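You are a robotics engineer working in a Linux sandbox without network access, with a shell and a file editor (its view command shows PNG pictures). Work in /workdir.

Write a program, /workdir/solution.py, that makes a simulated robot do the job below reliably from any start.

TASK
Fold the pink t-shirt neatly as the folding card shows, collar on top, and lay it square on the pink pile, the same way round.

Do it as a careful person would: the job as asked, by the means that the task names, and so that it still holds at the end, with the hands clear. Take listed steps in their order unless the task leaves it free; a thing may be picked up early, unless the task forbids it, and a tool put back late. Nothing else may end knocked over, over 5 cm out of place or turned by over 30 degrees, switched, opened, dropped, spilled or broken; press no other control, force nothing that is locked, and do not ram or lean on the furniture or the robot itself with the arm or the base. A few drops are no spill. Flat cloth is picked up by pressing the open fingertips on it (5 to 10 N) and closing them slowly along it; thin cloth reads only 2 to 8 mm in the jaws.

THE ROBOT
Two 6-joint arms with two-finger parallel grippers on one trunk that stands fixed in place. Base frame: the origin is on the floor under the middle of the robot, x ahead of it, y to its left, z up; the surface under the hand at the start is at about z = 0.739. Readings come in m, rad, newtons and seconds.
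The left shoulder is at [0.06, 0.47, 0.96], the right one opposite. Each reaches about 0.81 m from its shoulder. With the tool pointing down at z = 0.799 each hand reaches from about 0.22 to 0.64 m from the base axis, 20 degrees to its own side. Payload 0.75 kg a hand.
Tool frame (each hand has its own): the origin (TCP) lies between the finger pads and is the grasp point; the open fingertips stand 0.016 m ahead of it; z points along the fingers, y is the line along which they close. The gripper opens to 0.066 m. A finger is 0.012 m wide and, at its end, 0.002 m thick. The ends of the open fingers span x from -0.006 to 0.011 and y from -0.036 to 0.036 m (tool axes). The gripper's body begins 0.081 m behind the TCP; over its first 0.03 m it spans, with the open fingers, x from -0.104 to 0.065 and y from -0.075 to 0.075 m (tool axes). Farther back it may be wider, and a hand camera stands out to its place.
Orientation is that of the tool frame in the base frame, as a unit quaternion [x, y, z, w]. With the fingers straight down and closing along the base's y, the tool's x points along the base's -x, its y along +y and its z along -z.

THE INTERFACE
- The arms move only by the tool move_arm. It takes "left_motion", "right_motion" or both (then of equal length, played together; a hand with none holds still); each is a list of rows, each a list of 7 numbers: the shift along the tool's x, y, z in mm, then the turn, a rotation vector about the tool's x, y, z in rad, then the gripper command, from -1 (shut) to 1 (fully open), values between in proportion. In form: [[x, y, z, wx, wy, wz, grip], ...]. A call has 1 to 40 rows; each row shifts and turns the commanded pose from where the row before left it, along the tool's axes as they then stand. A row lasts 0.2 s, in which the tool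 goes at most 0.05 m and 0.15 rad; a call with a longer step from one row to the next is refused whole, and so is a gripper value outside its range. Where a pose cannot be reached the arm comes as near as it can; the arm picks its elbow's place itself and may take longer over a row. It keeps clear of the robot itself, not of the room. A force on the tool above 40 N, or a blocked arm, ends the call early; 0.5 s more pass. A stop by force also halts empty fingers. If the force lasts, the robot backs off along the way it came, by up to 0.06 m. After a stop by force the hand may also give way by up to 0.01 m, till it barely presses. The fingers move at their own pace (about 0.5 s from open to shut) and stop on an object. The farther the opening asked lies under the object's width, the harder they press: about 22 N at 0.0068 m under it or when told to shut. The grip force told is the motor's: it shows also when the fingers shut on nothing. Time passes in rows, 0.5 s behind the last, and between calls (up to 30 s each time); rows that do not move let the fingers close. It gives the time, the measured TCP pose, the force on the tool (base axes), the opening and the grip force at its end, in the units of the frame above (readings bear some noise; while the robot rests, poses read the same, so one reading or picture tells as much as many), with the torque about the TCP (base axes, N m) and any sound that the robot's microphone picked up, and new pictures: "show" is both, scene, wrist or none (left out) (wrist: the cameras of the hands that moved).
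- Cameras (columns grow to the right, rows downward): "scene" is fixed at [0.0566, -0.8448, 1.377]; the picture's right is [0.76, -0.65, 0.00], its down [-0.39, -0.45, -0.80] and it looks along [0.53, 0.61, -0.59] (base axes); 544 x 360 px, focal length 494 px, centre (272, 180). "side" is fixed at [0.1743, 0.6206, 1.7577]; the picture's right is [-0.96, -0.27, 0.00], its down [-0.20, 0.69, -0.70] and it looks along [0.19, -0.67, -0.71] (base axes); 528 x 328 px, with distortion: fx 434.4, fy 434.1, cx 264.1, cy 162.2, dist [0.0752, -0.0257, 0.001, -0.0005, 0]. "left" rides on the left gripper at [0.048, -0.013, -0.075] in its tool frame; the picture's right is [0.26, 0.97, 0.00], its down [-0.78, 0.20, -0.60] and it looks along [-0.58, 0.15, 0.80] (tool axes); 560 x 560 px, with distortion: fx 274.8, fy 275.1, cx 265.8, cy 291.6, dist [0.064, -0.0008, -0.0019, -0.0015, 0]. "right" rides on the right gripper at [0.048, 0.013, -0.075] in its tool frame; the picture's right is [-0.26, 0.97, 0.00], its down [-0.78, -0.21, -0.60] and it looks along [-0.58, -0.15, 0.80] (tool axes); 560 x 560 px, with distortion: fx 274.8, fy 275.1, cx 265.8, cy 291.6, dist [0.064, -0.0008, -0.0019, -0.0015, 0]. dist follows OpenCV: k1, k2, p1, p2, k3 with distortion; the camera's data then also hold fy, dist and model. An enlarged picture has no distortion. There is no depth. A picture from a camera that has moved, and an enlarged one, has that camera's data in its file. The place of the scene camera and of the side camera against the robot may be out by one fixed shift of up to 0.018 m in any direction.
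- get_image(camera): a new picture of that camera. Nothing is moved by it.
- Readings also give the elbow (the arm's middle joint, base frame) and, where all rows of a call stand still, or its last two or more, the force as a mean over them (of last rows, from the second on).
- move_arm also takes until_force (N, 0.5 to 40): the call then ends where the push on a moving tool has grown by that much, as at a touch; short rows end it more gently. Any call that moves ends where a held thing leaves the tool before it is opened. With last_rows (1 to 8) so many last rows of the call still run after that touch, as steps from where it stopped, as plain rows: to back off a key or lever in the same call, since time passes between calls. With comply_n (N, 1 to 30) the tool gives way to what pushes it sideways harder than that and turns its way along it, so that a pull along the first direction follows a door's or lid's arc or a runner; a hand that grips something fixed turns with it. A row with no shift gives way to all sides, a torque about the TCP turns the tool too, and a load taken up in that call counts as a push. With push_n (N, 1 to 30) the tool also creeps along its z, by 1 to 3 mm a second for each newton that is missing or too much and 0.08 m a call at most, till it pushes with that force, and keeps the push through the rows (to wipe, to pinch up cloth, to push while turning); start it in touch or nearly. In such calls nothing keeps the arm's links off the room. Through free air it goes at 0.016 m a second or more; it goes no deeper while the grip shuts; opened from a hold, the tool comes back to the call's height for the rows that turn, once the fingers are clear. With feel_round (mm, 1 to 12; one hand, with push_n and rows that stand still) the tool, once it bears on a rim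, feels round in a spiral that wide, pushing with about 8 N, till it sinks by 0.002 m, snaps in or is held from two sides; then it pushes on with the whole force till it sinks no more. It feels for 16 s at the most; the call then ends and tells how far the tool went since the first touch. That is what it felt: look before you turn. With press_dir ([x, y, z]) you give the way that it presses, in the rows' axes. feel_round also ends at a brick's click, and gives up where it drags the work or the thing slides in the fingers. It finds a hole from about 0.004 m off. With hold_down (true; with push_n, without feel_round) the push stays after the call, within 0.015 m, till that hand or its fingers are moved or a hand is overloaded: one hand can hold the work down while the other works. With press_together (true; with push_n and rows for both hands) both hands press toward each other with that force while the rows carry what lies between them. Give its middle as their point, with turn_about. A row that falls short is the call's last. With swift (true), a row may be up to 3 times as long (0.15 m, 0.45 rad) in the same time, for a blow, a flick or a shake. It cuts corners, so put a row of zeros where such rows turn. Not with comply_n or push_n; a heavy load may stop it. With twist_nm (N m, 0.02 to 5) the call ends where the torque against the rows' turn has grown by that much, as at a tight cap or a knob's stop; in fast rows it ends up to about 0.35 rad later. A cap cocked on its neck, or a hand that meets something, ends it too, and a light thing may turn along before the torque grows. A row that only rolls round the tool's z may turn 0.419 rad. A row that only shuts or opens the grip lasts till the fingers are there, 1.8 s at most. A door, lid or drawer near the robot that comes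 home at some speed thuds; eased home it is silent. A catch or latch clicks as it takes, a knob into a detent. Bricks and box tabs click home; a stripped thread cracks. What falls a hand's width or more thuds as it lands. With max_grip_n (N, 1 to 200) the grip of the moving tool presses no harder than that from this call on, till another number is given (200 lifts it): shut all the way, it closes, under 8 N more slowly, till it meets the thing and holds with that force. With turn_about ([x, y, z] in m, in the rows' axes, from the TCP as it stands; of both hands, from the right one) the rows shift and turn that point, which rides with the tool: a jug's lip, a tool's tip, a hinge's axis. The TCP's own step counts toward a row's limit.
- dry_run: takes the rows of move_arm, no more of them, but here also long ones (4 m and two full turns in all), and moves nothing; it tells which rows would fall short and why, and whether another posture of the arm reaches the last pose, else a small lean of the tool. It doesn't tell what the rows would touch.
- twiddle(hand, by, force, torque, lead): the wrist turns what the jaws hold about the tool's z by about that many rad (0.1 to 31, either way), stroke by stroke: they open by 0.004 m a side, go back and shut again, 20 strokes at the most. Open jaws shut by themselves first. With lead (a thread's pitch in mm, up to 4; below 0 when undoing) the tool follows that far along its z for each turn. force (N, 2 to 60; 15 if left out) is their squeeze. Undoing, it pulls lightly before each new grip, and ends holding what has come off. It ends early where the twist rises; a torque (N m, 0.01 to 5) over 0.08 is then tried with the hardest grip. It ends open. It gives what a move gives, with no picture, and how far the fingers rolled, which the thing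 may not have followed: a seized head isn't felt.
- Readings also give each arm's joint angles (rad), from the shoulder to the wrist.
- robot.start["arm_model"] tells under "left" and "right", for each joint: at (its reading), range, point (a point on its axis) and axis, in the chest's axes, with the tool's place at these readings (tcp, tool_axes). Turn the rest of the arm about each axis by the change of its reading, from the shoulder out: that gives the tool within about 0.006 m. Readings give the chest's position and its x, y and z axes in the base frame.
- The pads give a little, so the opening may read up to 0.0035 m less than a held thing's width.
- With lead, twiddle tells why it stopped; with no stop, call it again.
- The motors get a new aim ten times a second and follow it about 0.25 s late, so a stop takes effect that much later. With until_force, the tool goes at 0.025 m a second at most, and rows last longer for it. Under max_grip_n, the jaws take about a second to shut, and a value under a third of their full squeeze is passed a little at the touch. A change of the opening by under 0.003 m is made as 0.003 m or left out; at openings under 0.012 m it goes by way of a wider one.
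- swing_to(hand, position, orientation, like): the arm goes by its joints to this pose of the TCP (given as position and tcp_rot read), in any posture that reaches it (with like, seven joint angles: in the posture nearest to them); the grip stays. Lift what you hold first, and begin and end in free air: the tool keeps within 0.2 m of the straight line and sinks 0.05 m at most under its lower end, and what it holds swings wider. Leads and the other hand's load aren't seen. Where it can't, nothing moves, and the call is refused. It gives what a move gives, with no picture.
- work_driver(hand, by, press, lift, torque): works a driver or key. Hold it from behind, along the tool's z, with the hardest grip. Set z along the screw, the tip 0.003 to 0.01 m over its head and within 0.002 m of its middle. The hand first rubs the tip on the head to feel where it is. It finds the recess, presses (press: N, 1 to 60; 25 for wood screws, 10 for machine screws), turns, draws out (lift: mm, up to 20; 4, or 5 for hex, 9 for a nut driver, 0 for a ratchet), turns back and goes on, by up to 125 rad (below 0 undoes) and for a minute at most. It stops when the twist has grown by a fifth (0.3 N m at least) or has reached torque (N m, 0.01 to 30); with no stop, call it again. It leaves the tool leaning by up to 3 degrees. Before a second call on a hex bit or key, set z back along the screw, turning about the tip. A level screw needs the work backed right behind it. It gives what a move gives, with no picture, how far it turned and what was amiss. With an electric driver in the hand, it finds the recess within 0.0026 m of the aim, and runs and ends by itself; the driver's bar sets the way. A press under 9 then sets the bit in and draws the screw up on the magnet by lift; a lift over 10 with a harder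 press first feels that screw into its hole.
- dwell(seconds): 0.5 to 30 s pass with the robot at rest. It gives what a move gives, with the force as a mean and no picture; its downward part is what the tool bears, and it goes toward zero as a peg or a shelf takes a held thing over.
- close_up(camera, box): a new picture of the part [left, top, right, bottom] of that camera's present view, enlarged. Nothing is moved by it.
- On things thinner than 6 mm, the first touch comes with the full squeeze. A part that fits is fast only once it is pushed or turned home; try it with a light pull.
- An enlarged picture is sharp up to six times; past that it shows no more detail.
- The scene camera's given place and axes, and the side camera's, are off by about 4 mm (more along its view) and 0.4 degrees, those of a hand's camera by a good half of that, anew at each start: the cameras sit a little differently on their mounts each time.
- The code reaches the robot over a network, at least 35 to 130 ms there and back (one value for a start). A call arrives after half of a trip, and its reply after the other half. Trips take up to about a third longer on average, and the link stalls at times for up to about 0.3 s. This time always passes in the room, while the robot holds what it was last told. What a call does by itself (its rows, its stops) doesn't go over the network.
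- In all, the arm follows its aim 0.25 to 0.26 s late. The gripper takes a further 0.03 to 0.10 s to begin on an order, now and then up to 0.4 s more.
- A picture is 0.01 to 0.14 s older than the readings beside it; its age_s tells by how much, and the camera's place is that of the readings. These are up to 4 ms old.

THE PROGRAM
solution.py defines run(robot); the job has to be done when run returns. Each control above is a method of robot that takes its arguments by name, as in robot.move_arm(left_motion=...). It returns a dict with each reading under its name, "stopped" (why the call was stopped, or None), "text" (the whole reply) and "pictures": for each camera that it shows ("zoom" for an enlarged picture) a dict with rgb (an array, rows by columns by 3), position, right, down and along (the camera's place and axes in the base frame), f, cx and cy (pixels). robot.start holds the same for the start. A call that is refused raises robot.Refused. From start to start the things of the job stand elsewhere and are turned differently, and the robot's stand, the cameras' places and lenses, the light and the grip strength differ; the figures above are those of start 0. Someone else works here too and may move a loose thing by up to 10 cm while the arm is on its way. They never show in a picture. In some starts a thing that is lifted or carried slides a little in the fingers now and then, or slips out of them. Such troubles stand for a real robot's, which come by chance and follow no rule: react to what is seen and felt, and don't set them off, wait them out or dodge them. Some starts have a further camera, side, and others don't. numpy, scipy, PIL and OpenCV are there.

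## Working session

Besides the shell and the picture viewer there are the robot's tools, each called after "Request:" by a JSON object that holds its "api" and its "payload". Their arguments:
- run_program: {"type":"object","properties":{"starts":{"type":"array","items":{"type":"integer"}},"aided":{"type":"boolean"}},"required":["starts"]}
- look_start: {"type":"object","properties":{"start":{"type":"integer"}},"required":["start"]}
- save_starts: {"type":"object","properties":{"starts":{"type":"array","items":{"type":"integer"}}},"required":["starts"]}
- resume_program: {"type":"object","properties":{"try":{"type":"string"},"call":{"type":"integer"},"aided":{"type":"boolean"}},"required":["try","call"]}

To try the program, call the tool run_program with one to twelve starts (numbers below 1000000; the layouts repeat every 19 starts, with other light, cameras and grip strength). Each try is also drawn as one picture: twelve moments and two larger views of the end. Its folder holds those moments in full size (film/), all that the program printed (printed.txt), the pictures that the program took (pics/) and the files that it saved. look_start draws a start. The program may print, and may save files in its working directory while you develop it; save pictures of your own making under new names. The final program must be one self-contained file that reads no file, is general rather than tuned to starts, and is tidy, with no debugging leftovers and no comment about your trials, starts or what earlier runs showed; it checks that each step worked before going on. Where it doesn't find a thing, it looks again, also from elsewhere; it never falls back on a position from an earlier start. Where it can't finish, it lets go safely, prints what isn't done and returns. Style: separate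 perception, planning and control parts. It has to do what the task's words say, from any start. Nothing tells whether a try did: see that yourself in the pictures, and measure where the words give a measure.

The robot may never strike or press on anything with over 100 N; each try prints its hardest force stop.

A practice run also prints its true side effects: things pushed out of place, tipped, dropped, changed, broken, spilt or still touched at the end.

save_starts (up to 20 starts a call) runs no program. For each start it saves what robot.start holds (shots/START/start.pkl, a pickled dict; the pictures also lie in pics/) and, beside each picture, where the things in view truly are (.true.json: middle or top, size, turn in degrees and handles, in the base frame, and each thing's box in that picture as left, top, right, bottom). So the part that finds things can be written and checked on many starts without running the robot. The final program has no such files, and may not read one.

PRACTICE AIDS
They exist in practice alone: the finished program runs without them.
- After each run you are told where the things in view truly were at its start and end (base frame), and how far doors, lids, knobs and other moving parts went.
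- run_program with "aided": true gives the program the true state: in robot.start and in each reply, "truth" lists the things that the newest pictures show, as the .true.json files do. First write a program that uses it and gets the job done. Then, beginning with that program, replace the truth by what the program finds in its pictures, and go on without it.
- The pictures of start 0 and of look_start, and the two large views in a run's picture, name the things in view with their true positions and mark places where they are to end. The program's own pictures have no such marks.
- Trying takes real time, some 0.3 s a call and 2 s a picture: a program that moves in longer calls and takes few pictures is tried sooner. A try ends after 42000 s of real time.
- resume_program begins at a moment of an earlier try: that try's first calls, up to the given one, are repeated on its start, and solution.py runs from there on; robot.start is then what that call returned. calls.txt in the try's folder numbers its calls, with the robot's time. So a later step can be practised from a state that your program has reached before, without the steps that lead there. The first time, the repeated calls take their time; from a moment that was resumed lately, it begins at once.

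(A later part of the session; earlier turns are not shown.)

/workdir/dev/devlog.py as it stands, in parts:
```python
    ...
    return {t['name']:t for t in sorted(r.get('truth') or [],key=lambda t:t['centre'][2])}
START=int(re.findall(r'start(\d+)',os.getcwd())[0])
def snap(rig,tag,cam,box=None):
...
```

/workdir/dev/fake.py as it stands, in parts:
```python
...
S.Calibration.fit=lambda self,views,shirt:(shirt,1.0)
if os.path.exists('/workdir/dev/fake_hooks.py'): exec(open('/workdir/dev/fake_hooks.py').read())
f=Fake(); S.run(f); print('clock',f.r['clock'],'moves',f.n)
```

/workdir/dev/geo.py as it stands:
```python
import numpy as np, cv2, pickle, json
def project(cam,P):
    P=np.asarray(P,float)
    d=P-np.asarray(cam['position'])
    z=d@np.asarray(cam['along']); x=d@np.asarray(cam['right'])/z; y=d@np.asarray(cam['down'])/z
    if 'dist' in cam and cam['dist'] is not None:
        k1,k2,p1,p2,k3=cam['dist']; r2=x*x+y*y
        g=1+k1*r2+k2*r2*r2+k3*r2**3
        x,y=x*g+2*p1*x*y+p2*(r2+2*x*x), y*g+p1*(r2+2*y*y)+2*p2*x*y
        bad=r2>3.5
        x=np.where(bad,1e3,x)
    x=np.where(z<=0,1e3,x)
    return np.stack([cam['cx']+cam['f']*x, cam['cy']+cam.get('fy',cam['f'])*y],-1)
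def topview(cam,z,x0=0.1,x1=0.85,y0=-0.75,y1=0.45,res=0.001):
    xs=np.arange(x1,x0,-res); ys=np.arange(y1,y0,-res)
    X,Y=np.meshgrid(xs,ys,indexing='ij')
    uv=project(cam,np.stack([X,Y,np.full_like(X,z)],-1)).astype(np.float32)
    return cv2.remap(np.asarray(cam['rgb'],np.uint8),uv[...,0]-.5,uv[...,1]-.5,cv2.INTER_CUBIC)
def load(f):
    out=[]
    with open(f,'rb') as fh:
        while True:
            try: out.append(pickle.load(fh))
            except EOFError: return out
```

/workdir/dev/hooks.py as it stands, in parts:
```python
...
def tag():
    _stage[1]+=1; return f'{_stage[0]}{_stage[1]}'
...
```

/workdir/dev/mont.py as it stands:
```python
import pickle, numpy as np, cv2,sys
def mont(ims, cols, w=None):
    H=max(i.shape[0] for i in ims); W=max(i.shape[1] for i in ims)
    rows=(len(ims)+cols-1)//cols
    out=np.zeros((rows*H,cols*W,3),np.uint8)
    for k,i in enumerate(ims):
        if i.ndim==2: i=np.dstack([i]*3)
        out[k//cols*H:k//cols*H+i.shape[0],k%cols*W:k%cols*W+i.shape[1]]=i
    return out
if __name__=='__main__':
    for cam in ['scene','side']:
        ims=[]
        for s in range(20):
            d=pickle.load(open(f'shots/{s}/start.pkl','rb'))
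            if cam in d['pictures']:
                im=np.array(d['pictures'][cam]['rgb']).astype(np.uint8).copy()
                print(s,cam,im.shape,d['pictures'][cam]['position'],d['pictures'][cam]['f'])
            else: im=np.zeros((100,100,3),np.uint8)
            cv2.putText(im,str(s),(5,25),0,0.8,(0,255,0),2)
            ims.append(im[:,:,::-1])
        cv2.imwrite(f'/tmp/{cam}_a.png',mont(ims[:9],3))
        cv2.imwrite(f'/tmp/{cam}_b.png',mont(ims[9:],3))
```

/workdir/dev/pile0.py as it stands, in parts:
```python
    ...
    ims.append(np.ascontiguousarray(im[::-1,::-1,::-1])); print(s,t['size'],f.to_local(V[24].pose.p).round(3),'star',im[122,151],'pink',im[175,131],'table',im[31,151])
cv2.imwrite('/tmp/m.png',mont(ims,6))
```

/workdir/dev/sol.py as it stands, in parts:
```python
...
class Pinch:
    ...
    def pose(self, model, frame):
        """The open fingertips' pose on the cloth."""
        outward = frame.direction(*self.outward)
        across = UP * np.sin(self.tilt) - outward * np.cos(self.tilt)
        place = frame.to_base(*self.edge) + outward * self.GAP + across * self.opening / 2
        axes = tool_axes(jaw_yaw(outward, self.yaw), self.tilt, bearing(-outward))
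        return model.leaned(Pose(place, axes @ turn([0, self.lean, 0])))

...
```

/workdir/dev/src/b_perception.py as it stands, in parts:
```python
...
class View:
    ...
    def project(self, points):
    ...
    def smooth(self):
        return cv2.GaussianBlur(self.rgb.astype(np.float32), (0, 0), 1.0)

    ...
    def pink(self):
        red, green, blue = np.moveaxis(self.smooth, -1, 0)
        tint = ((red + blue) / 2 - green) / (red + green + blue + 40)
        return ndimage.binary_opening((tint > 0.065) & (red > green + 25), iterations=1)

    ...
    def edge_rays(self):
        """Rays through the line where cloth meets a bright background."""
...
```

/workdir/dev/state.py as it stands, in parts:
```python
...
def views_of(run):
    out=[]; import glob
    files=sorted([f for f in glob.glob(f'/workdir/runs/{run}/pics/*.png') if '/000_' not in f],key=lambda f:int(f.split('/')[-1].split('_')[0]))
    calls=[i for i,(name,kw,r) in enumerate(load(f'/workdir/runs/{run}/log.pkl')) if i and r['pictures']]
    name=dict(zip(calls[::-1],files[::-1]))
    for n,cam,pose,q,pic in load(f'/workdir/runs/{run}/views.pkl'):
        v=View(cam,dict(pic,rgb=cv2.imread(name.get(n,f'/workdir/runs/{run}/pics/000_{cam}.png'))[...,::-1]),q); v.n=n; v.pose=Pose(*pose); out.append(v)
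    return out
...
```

```bash
cd /workdir; cat > dev/mm.py <<'E'
import sys,cv2,glob,re,numpy as np,os
sys.path.insert(0,'/workdir/dev')
from mont import mont
# usage: mm.py runprefix cols size tag...   (a tag with * takes the newest match)
runs=sorted([r for p in sys.argv[1].split(',') for r in glob.glob(f'/workdir/runs/{p}'+('' if 'start' in p else '*'))],key=lambda r:(r.split('/')[-1][:3],int(re.findall(r'start(\d+)',r)[0]))); cols=int(sys.argv[2]); S=int(sys.argv[3])
ims=[]
for run in runs:
    for n in sys.argv[4:]:
        f=sorted(glob.glob(f'{run}/s_{n}.png'),key=os.path.getmtime)
        im=cv2.imread(f[-1]) if f else np.zeros((S//2,S,3),np.uint8)
        k=S/max(im.shape[:2])
        im=cv2.resize(im,None,fx=k,fy=k,interpolation=cv2.INTER_AREA if k<1 else cv2.INTER_CUBIC)
        cv2.putText(im,re.findall(r'start(\d+)',run)[0]+' '+(f[-1].split('/s_')[1][:-4] if f else ''),(3,13),0,0.45,(0,200,0),1); ims.append(im)
cv2.imwrite('/tmp/m.png',mont(ims,cols))
E
for s in 5 13 15 16 17 18; do echo == $s; grep "^E[0-9]\|^P[0-9]\|TROUBLE" runs/011_start$s/dev.txt | cut -c1-200; done; grep -h STOP runs/011*/dev.txt | sed 's/.*STOP//' | cut -c1-90 | sort | uniq -c; python3 dev/mm.py 011 9 215 'Lx?' 'Hx?' 'P1'; cp /tmp/m.png /tmp/m1.png; python3 dev/mm.py 011_start5,011_start13,011_start15,011_start16,011_start17,011_start18 6 320 E1 'E?' 'E?s'
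```

```text
== 5
P1 n 131 (437,-173,-8.1) (433,-171,-7.4) 0.97 [5. 6.] ([[386, -47], [394, 42], [308, -53], [299, 46], [386, 3]], 38) -83:84 -234:85 -258:85 u199:383 u196:382 u202:385
E1 star [-21.  13.] 10.0 [15.  9.]
E1 true [[-95, -60], [62, -65], [56, 113], [-118, 95]] ([[65, 89], [75, -24], [-11, 75], [-17, -21], [66, 36]], 52)
E2 star [-3.  4.] 3.4 [23. 22.]
E2 true [[-98, -61], [63, -64], [60, 108], [-119, 95]] ([[66, 89], [75, -22], [-10, 76], [-17, -21], [66, 36]], 49)
E3 star [-4.  3.] 3.4 [23. 22.]
E3 true [[-98, -62], [63, -64], [60, 108], [-119, 95]] ([[66, 89], [75, -22], [-10, 76], [-17, -22], [66, 35]], 48)
== 13
P1 n 133 (365,-269,-7.8) (367,-262,-5.6) 0.81 [8. 4.] ([[372, -31], [382, 35], [320, -44], [326, 47], [396, 2]], 33) -270:92 -270:89 -270:84 u195:385 u195:388 u197:389
E1 star [-6. 14.] -0.7 [14. 16.]
E1 true [[-108, -61], [50, -97], [85, 78], [-95, 92]] ([[76, 40], [68, -52], [16, 48], [11, -34], [82, 1]], 44)
E2 star [-3.  3.] -3.3 [15. 10.]
E2 true [[-109, -64], [52, -98], [85, 76], [-97, 90]] ([[76, 39], [68, -52], [16, 48], [12, -35], [83, -2]], 40)
E3 star [-3.  3.] -2.9 [15. 12.]
E3 true [[-109, -64], [55, -94], [85, 76], [-97, 90]] ([[76, 39], [69, -52], [16, 48], [13, -34], [84, -2]], 39)
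== 15
P1 n 133 (443,-316,-6.8) (441,-313,-5.5) 0.80 [9. 2.] ([[381, -52], [382, 44], [307, -52], [311, 34], [387, -7]], 34) -262:90 -270:93 -270:90 u197:385 u194:387 u197:387
E1 star [-34.  14.] 13.0 [20. 10.]
E1 true [[-113, -62], [52, -66], [38, 123], [-126, 90]] ([[47, 92], [61, -23], [-24, 77], [-14, 0], [53, 51]], 45)
E2 star [-2.  3.] 2.5 [38. 24.]
E2 true [[-114, -63], [52, -65], [37, 122], [-126, 90]] ([[47, 93], [60, -22], [-24, 77], [-14, 1], [53, 50]], 42)
E3 star [-3.  4.] 2.2 [36. 24.]
E3 true [[-114, -63], [52, -65], [37, 122], [-126, 90]] ([[47, 93], [60, -22], [-24, 77], [-14, 1], [53, 50]], 42)
== 16
P1 n 146 (373,-334,24.1) (371,-325,25.2) 0.97 [3. 6.] ([[387, -45], [382, 37], [309, -53], [303, 32], [388, -4]], 42) -263:86 -270:84 -270:81 u199:385 u194:386 u198:386
E1 star [-7. 13.] 2.4 [12. 16.]
E1 true [[-91, 90], [-100, -72], [61, -97], [90, 80]] ([[89, 49], [75, -48], [16, 55], [0, -21], [85, 9]], 41)
E2 star [-2.  6.] 0.7 [14. 22.]
E2 true [[-89, 88], [-99, -73], [62, -97], [91, 80]] ([[90, 49], [75, -49], [16, 53], [1, -21], [87, 4]], 39)
E3 star [-2.  6.] 0.5 [14. 22.]
E3 true [[-89, 88], [-99, -73], [62, -97], [91, 80]] ([[90, 49], [75, -49], [16, 53], [1, -21], [87, 4]], 38)
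== 17
P1 n 157 (442,-177,-7.8) (441,-176,-6.6) 0.75 [12.  4.] ([[385, -48], [381, 41], [304, -43], [306, 44], [390, 3]], 36) -206:95 -234:91 -263:84 u199:382 u194:386 u197:387
E1 star [-17.   9.] 7.6 [18. 10.]
E1 true [[-108, -65], [52, -85], [64, 112], [-109, 104]] ([[71, 97], [64, -45], [-5, 64], [-10, -13], [70, 27]], 41)
E2 star [-11.   5.] 5.1 [18. 12.]
E2 true [[-108, -65], [53, -86], [64, 111], [-111, 99]] ([[72, 96], [64, -45], [0, 62], [-10, -10], [73, 25]], 40)
E3 star [-10.   5.] 4.8 [18. 14.]
E3 true [[-109, -66], [53, -86], [65, 111], [-111, 99]] ([[73, 95], [64, -46], [1, 63], [-9, -10], [73, 24]], 40)
== 18
P1 n 129 (325,-210,26.8) (327,-207,28.5) 0.84 [5. 6.] ([[392, -38], [384, 35], [307, -50], [300, 29], [389, 2]], 40) -262:85 -270:85 -270:82 u203:385 u196:383 u198:381
E1 star [-4.  7.] 1.3 [17. 20.]
E1 true [[-82, 82], [-88, -78], [74, -100], [84, 83]] ([[98, 37], [82, -51], [15, 42], [0, -22], [89, 1]], 51)
E2 star [-1.  3.] -0.8 [17. 22.]
E2 true [[-81, 80], [-89, -79], [78, -97], [95, 70]] ([[99, 36], [82, -51], [15, 42], [0, -22], [89, 0]], 48)
E3 star [-1.  2.] -1.2 [17. 20.]
E3 true [[-82, 80], [-90, -79], [78, -98], [95, 70]] ([[99, 36], [82, -51], [15, 42], [0, -22], [89, -1]], 47)
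      1  stopped in row 4 (left hand): the held thing left the tool; the commanded pose is now the
```

View /tmp/m1.png

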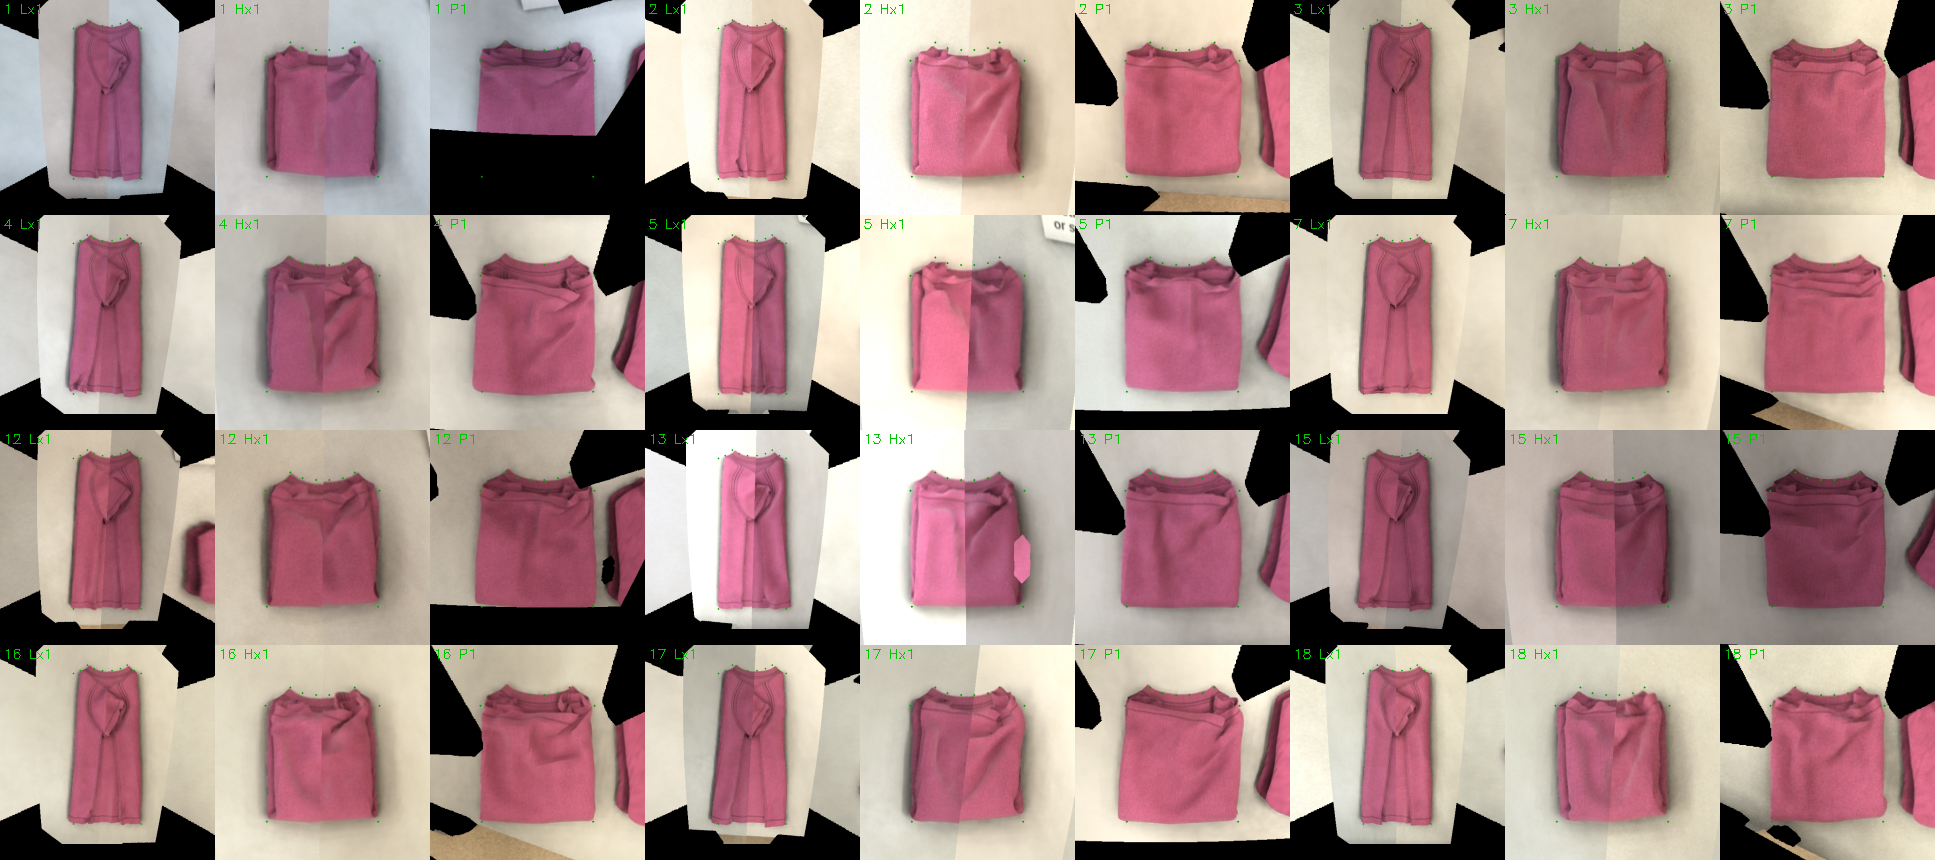

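View /tmp/m.png

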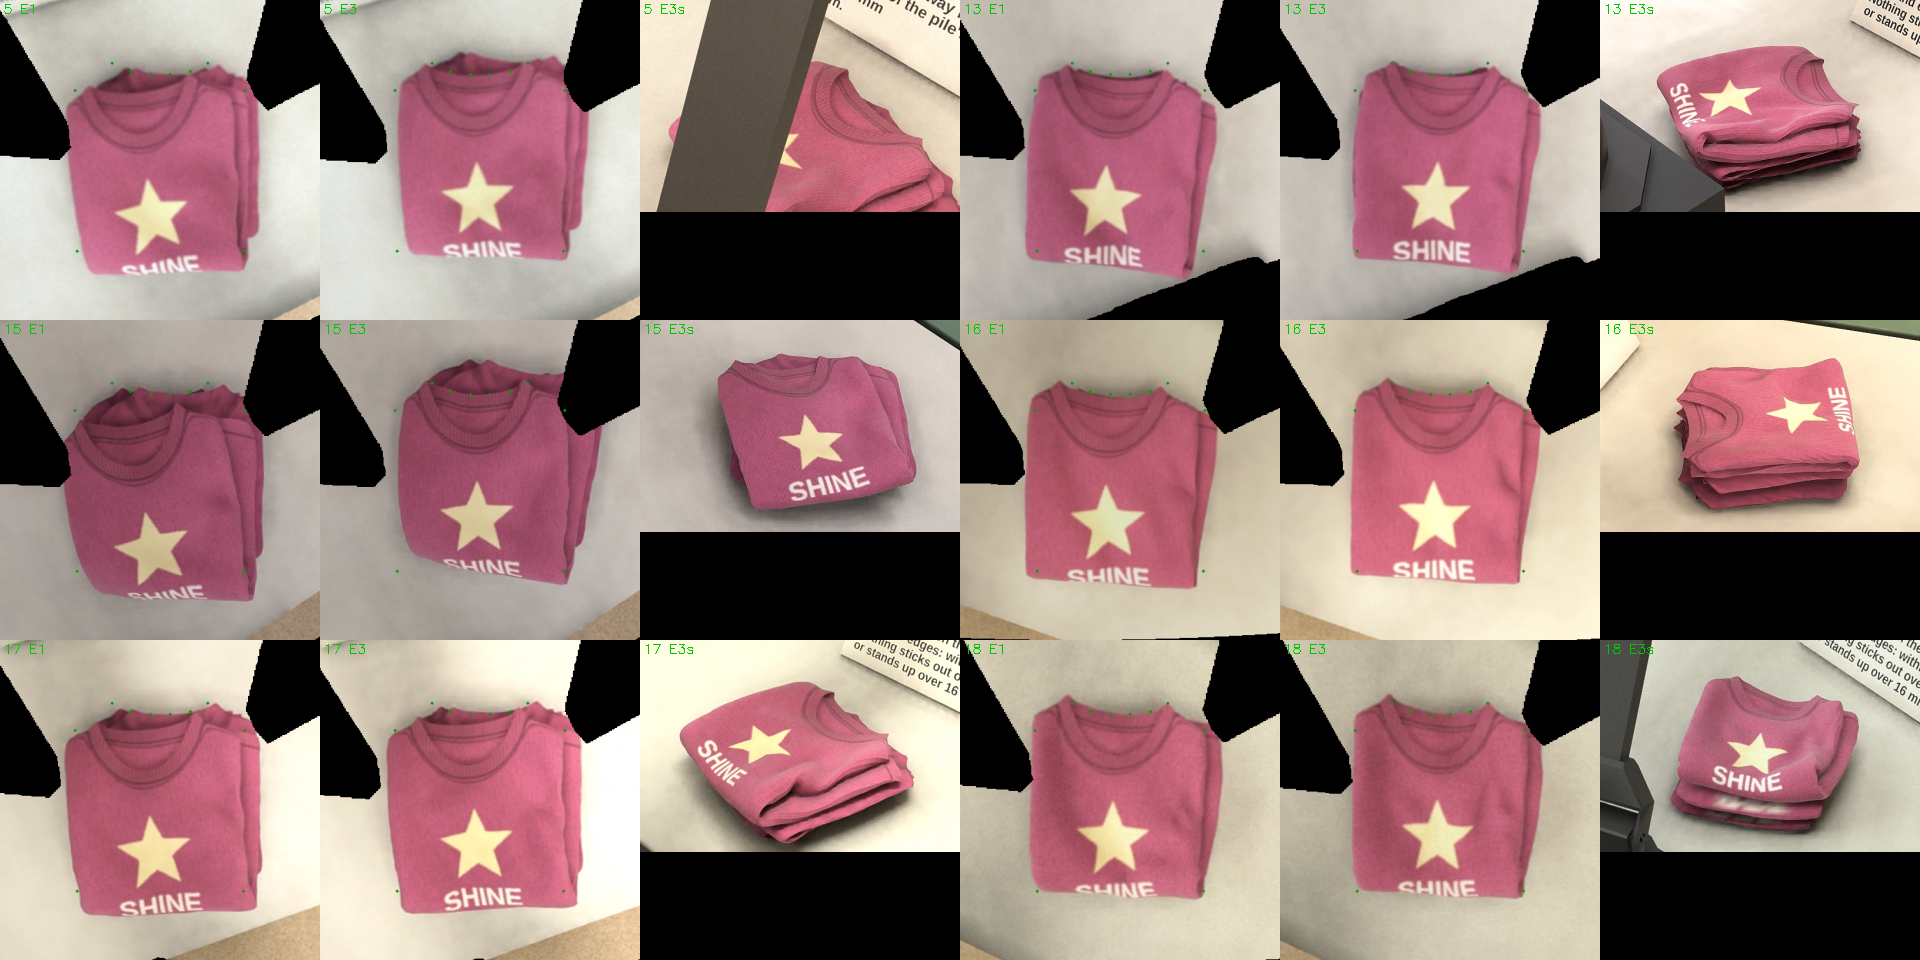

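```bash
cd /workdir && cat > /tmp/v.py <<'E'
import sys; sys.path.insert(0,'/workdir/dev')
from state import *
ims=[]
for s in (1,2,3,7,12):
    v=views_of(f'011_start{s}')[-1]; im=v.rgb.copy(); im[v.dark]=(0,0,120)
    for p in v.project(v.pose.p+v.edge_rays@v.pose.R.T): cv2.circle(im,(int(p[0]),int(p[1])),2,(0,255,0),-1)
    ims.append(cv2.resize(im[::-1,::-1,::-1],(330,330),interpolation=cv2.INTER_AREA))
    r=v.smooth[150]; i=np.flatnonzero(v.pink[150])[-1]; print(s,r[i-12:i+16:4].round().astype(int).tolist())
cv2.imwrite('/tmp/m.png',np.hstack(ims))
E
python3 /tmp/v.py; grep -h "^Lx1" runs/011_start{1,2,3,4,5,7,12,13,15,16,17,18}/dev.txt | cut -c10-220;  grep -h "^Hx1" runs/011_start{1,2,3,4,7,12}/dev.txt | cut -c10-220
```

```text
1 [[93, 50, 71], [100, 56, 78], [109, 65, 87], [104, 74, 90], [82, 83, 87], [96, 99, 104], [112, 115, 120]]
2 [[161, 78, 97], [174, 86, 106], [187, 98, 118], [157, 106, 110], [133, 122, 109], [151, 139, 124], [167, 152, 136]]
3 [[90, 45, 62], [100, 51, 66], [107, 57, 70], [106, 67, 75], [66, 61, 59], [89, 85, 77], [120, 114, 100]]
7 [[129, 75, 89], [104, 56, 72], [105, 55, 71], [98, 65, 74], [72, 69, 68], [87, 84, 79], [110, 104, 96]]
12 [[137, 65, 82], [124, 66, 79], [127, 72, 84], [100, 65, 69], [80, 73, 67], [89, 82, 74], [95, 86, 78]]
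(236,13,-2.2) (235,1,0.9) 0.78 [6. 6.] ([[3, -50], [5, 33], [302, -59], [290, 40], [383, -10]], 22) -84:91 -85:89 -84:80 -84:79 -80:77 u1:382 u7:381 u6:379
(273,13,-2.1) (270,-4,1.0) 0.79 [4. 6.] ([[3, -48], [17, 41], [300, -56], [297, 27], [387, -5]], 22) -84:84 -85:85 -79:83 -82:79 -79:72 u-2:379 u7:381 u3:382
(252,13,-3.5) (252,-12,2.9) 0.66 [ 6. 10.] ([[4, -41], [8, 45], [300, -53], [296, 25], [382, -13]], 30) -85:91 -86:86 -83:78 -85:76 -84:73 u-3:382 u5:381 u1:372
(272,13,-2.6) (272,-19,3.7) 0.62 [10.  8.] ([[-1, -49], [17, 69], [300, -59], [291, 23], [386, -12]], 26) -82:95 -87:92 -83:81 -85:76 -81:71 u-6:382 u5:381 u8:374
(226,13,-1.9) (226,1,1.2) 0.69 [-0.  7.] ([[7, -43], [9, 34], [303, -59], [297, 37], [386, -7]], 24) -84:80 -84:82 -83:77 -83:75 -80:71 u1:381 u7:380 u2:370
(270,12,-1.4) (272,-11,3.2) 0.61 [6. 8.] ([[8, -28], [20, 57], [295, -40], [296, 45], [383, 2]], 25) -84:92 -87:91 -84:89 -86:84 -84:78 u2:379 u4:379 u2:374
(266,13,-2.6) (267,-11,3.5) 0.75 [8. 6.] ([[0, -44], [5, 46], [296, -58], [293, 40], [384, -3]], 23) -270:89 -270:92 -270:83 -85:82 -81:77 u-1:376 u5:379 u3:375
(228,12,-1.3) (229,5,1.7) 0.66 [12.  7.] ([[15, -43], [12, 34], [309, -50], [317, 41], [388, -5]], 32) -96:85 -88:82 -85:78 -84:77 -80:72 u3:380 u6:378 u1:375
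(249,13,-2.2) (249,-23,4.8) 0.65 [12.  4.] ([[6, -47], [13, 58], [303, -51], [308, 30], [386, -9]], 31) -85:98 -88:94 -82:84 -82:81 -77:74 u0:380 u4:380 u6:382
(267,13,-2.5) (269,-14,2.9) 0.74 [10.  6.] ([[5, -44], [16, 54], [307, -48], [301, 33], [387, -3]], 29) -83:95 -86:88 -81:82 -81:76 -77:71 u1:380 u5:380 u3:373
 (271,13,-2.1) (272,-11,2.9) 0.61 [16.  7.] ([[1, -40], [7, 65], [298, -47], [303, 35], [387, -7]], 27) -84:100 -87:100 -81:88 -84:77 -80:77 u-4:380 u5:381 u0:379
(252,13,-3.4) (253,-7,0.8) 0.67 [4. 7.] ([[6, -41], [6, 52], [304, -47], [298, 28], [387, -2]], 27) -85:90 -88:88 -82:79 -84:74 -82:69 u-2:382 u7:381 u2:353
 (525,4,3.6) (534,10,1.6) 0.57 [ 2. 10.] ([[379, -50], [381, 28], [299, -59], [288, 43], [378, -8]], 37) -81:79 -82:81 -78:81 u198:376 u198:376 u205:378
 (517,4,0.4) (534,1,2.6) 0.56 [ 3. 10.] ([[383, -41], [386, 40], [299, -54], [294, 30], [381, 0]], 36) -79:81 -86:83 -77:81 u202:374 u198:376 u200:382
 (512,-3,1.2) (531,-0,2.6) 0.74 [2. 3.] ([[377, -47], [374, 32], [306, -51], [300, 31], [383, -2]], 41) -82:78 -80:80 -79:79 u199:383 u198:382 u201:379
 (518,-8,1.1) (537,-6,0.8) 0.70 [2. 6.] ([[380, -49], [376, 44], [306, -56], [295, 28], [389, -4]], 44) -81:82 -82:82 -77:80 u205:384 u196:384 u199:382
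 (524,-1,4.4) (545,-2,6.5) 0.71 [3. 4.] ([[374, -25], [374, 47], [305, -40], [300, 48], [387, 8]], 36) -80:76 -82:82 -81:80 u206:383 u200:382 u202:381
 (524,2,4.9) (537,4,-0.0) 0.66 [3. 5.] ([[380, -36], [381, 39], [300, -56], [295, 43], [384, 2]], 39) -270:82 -83:87 -81:84 u202:379 u199:380 u201:379
```

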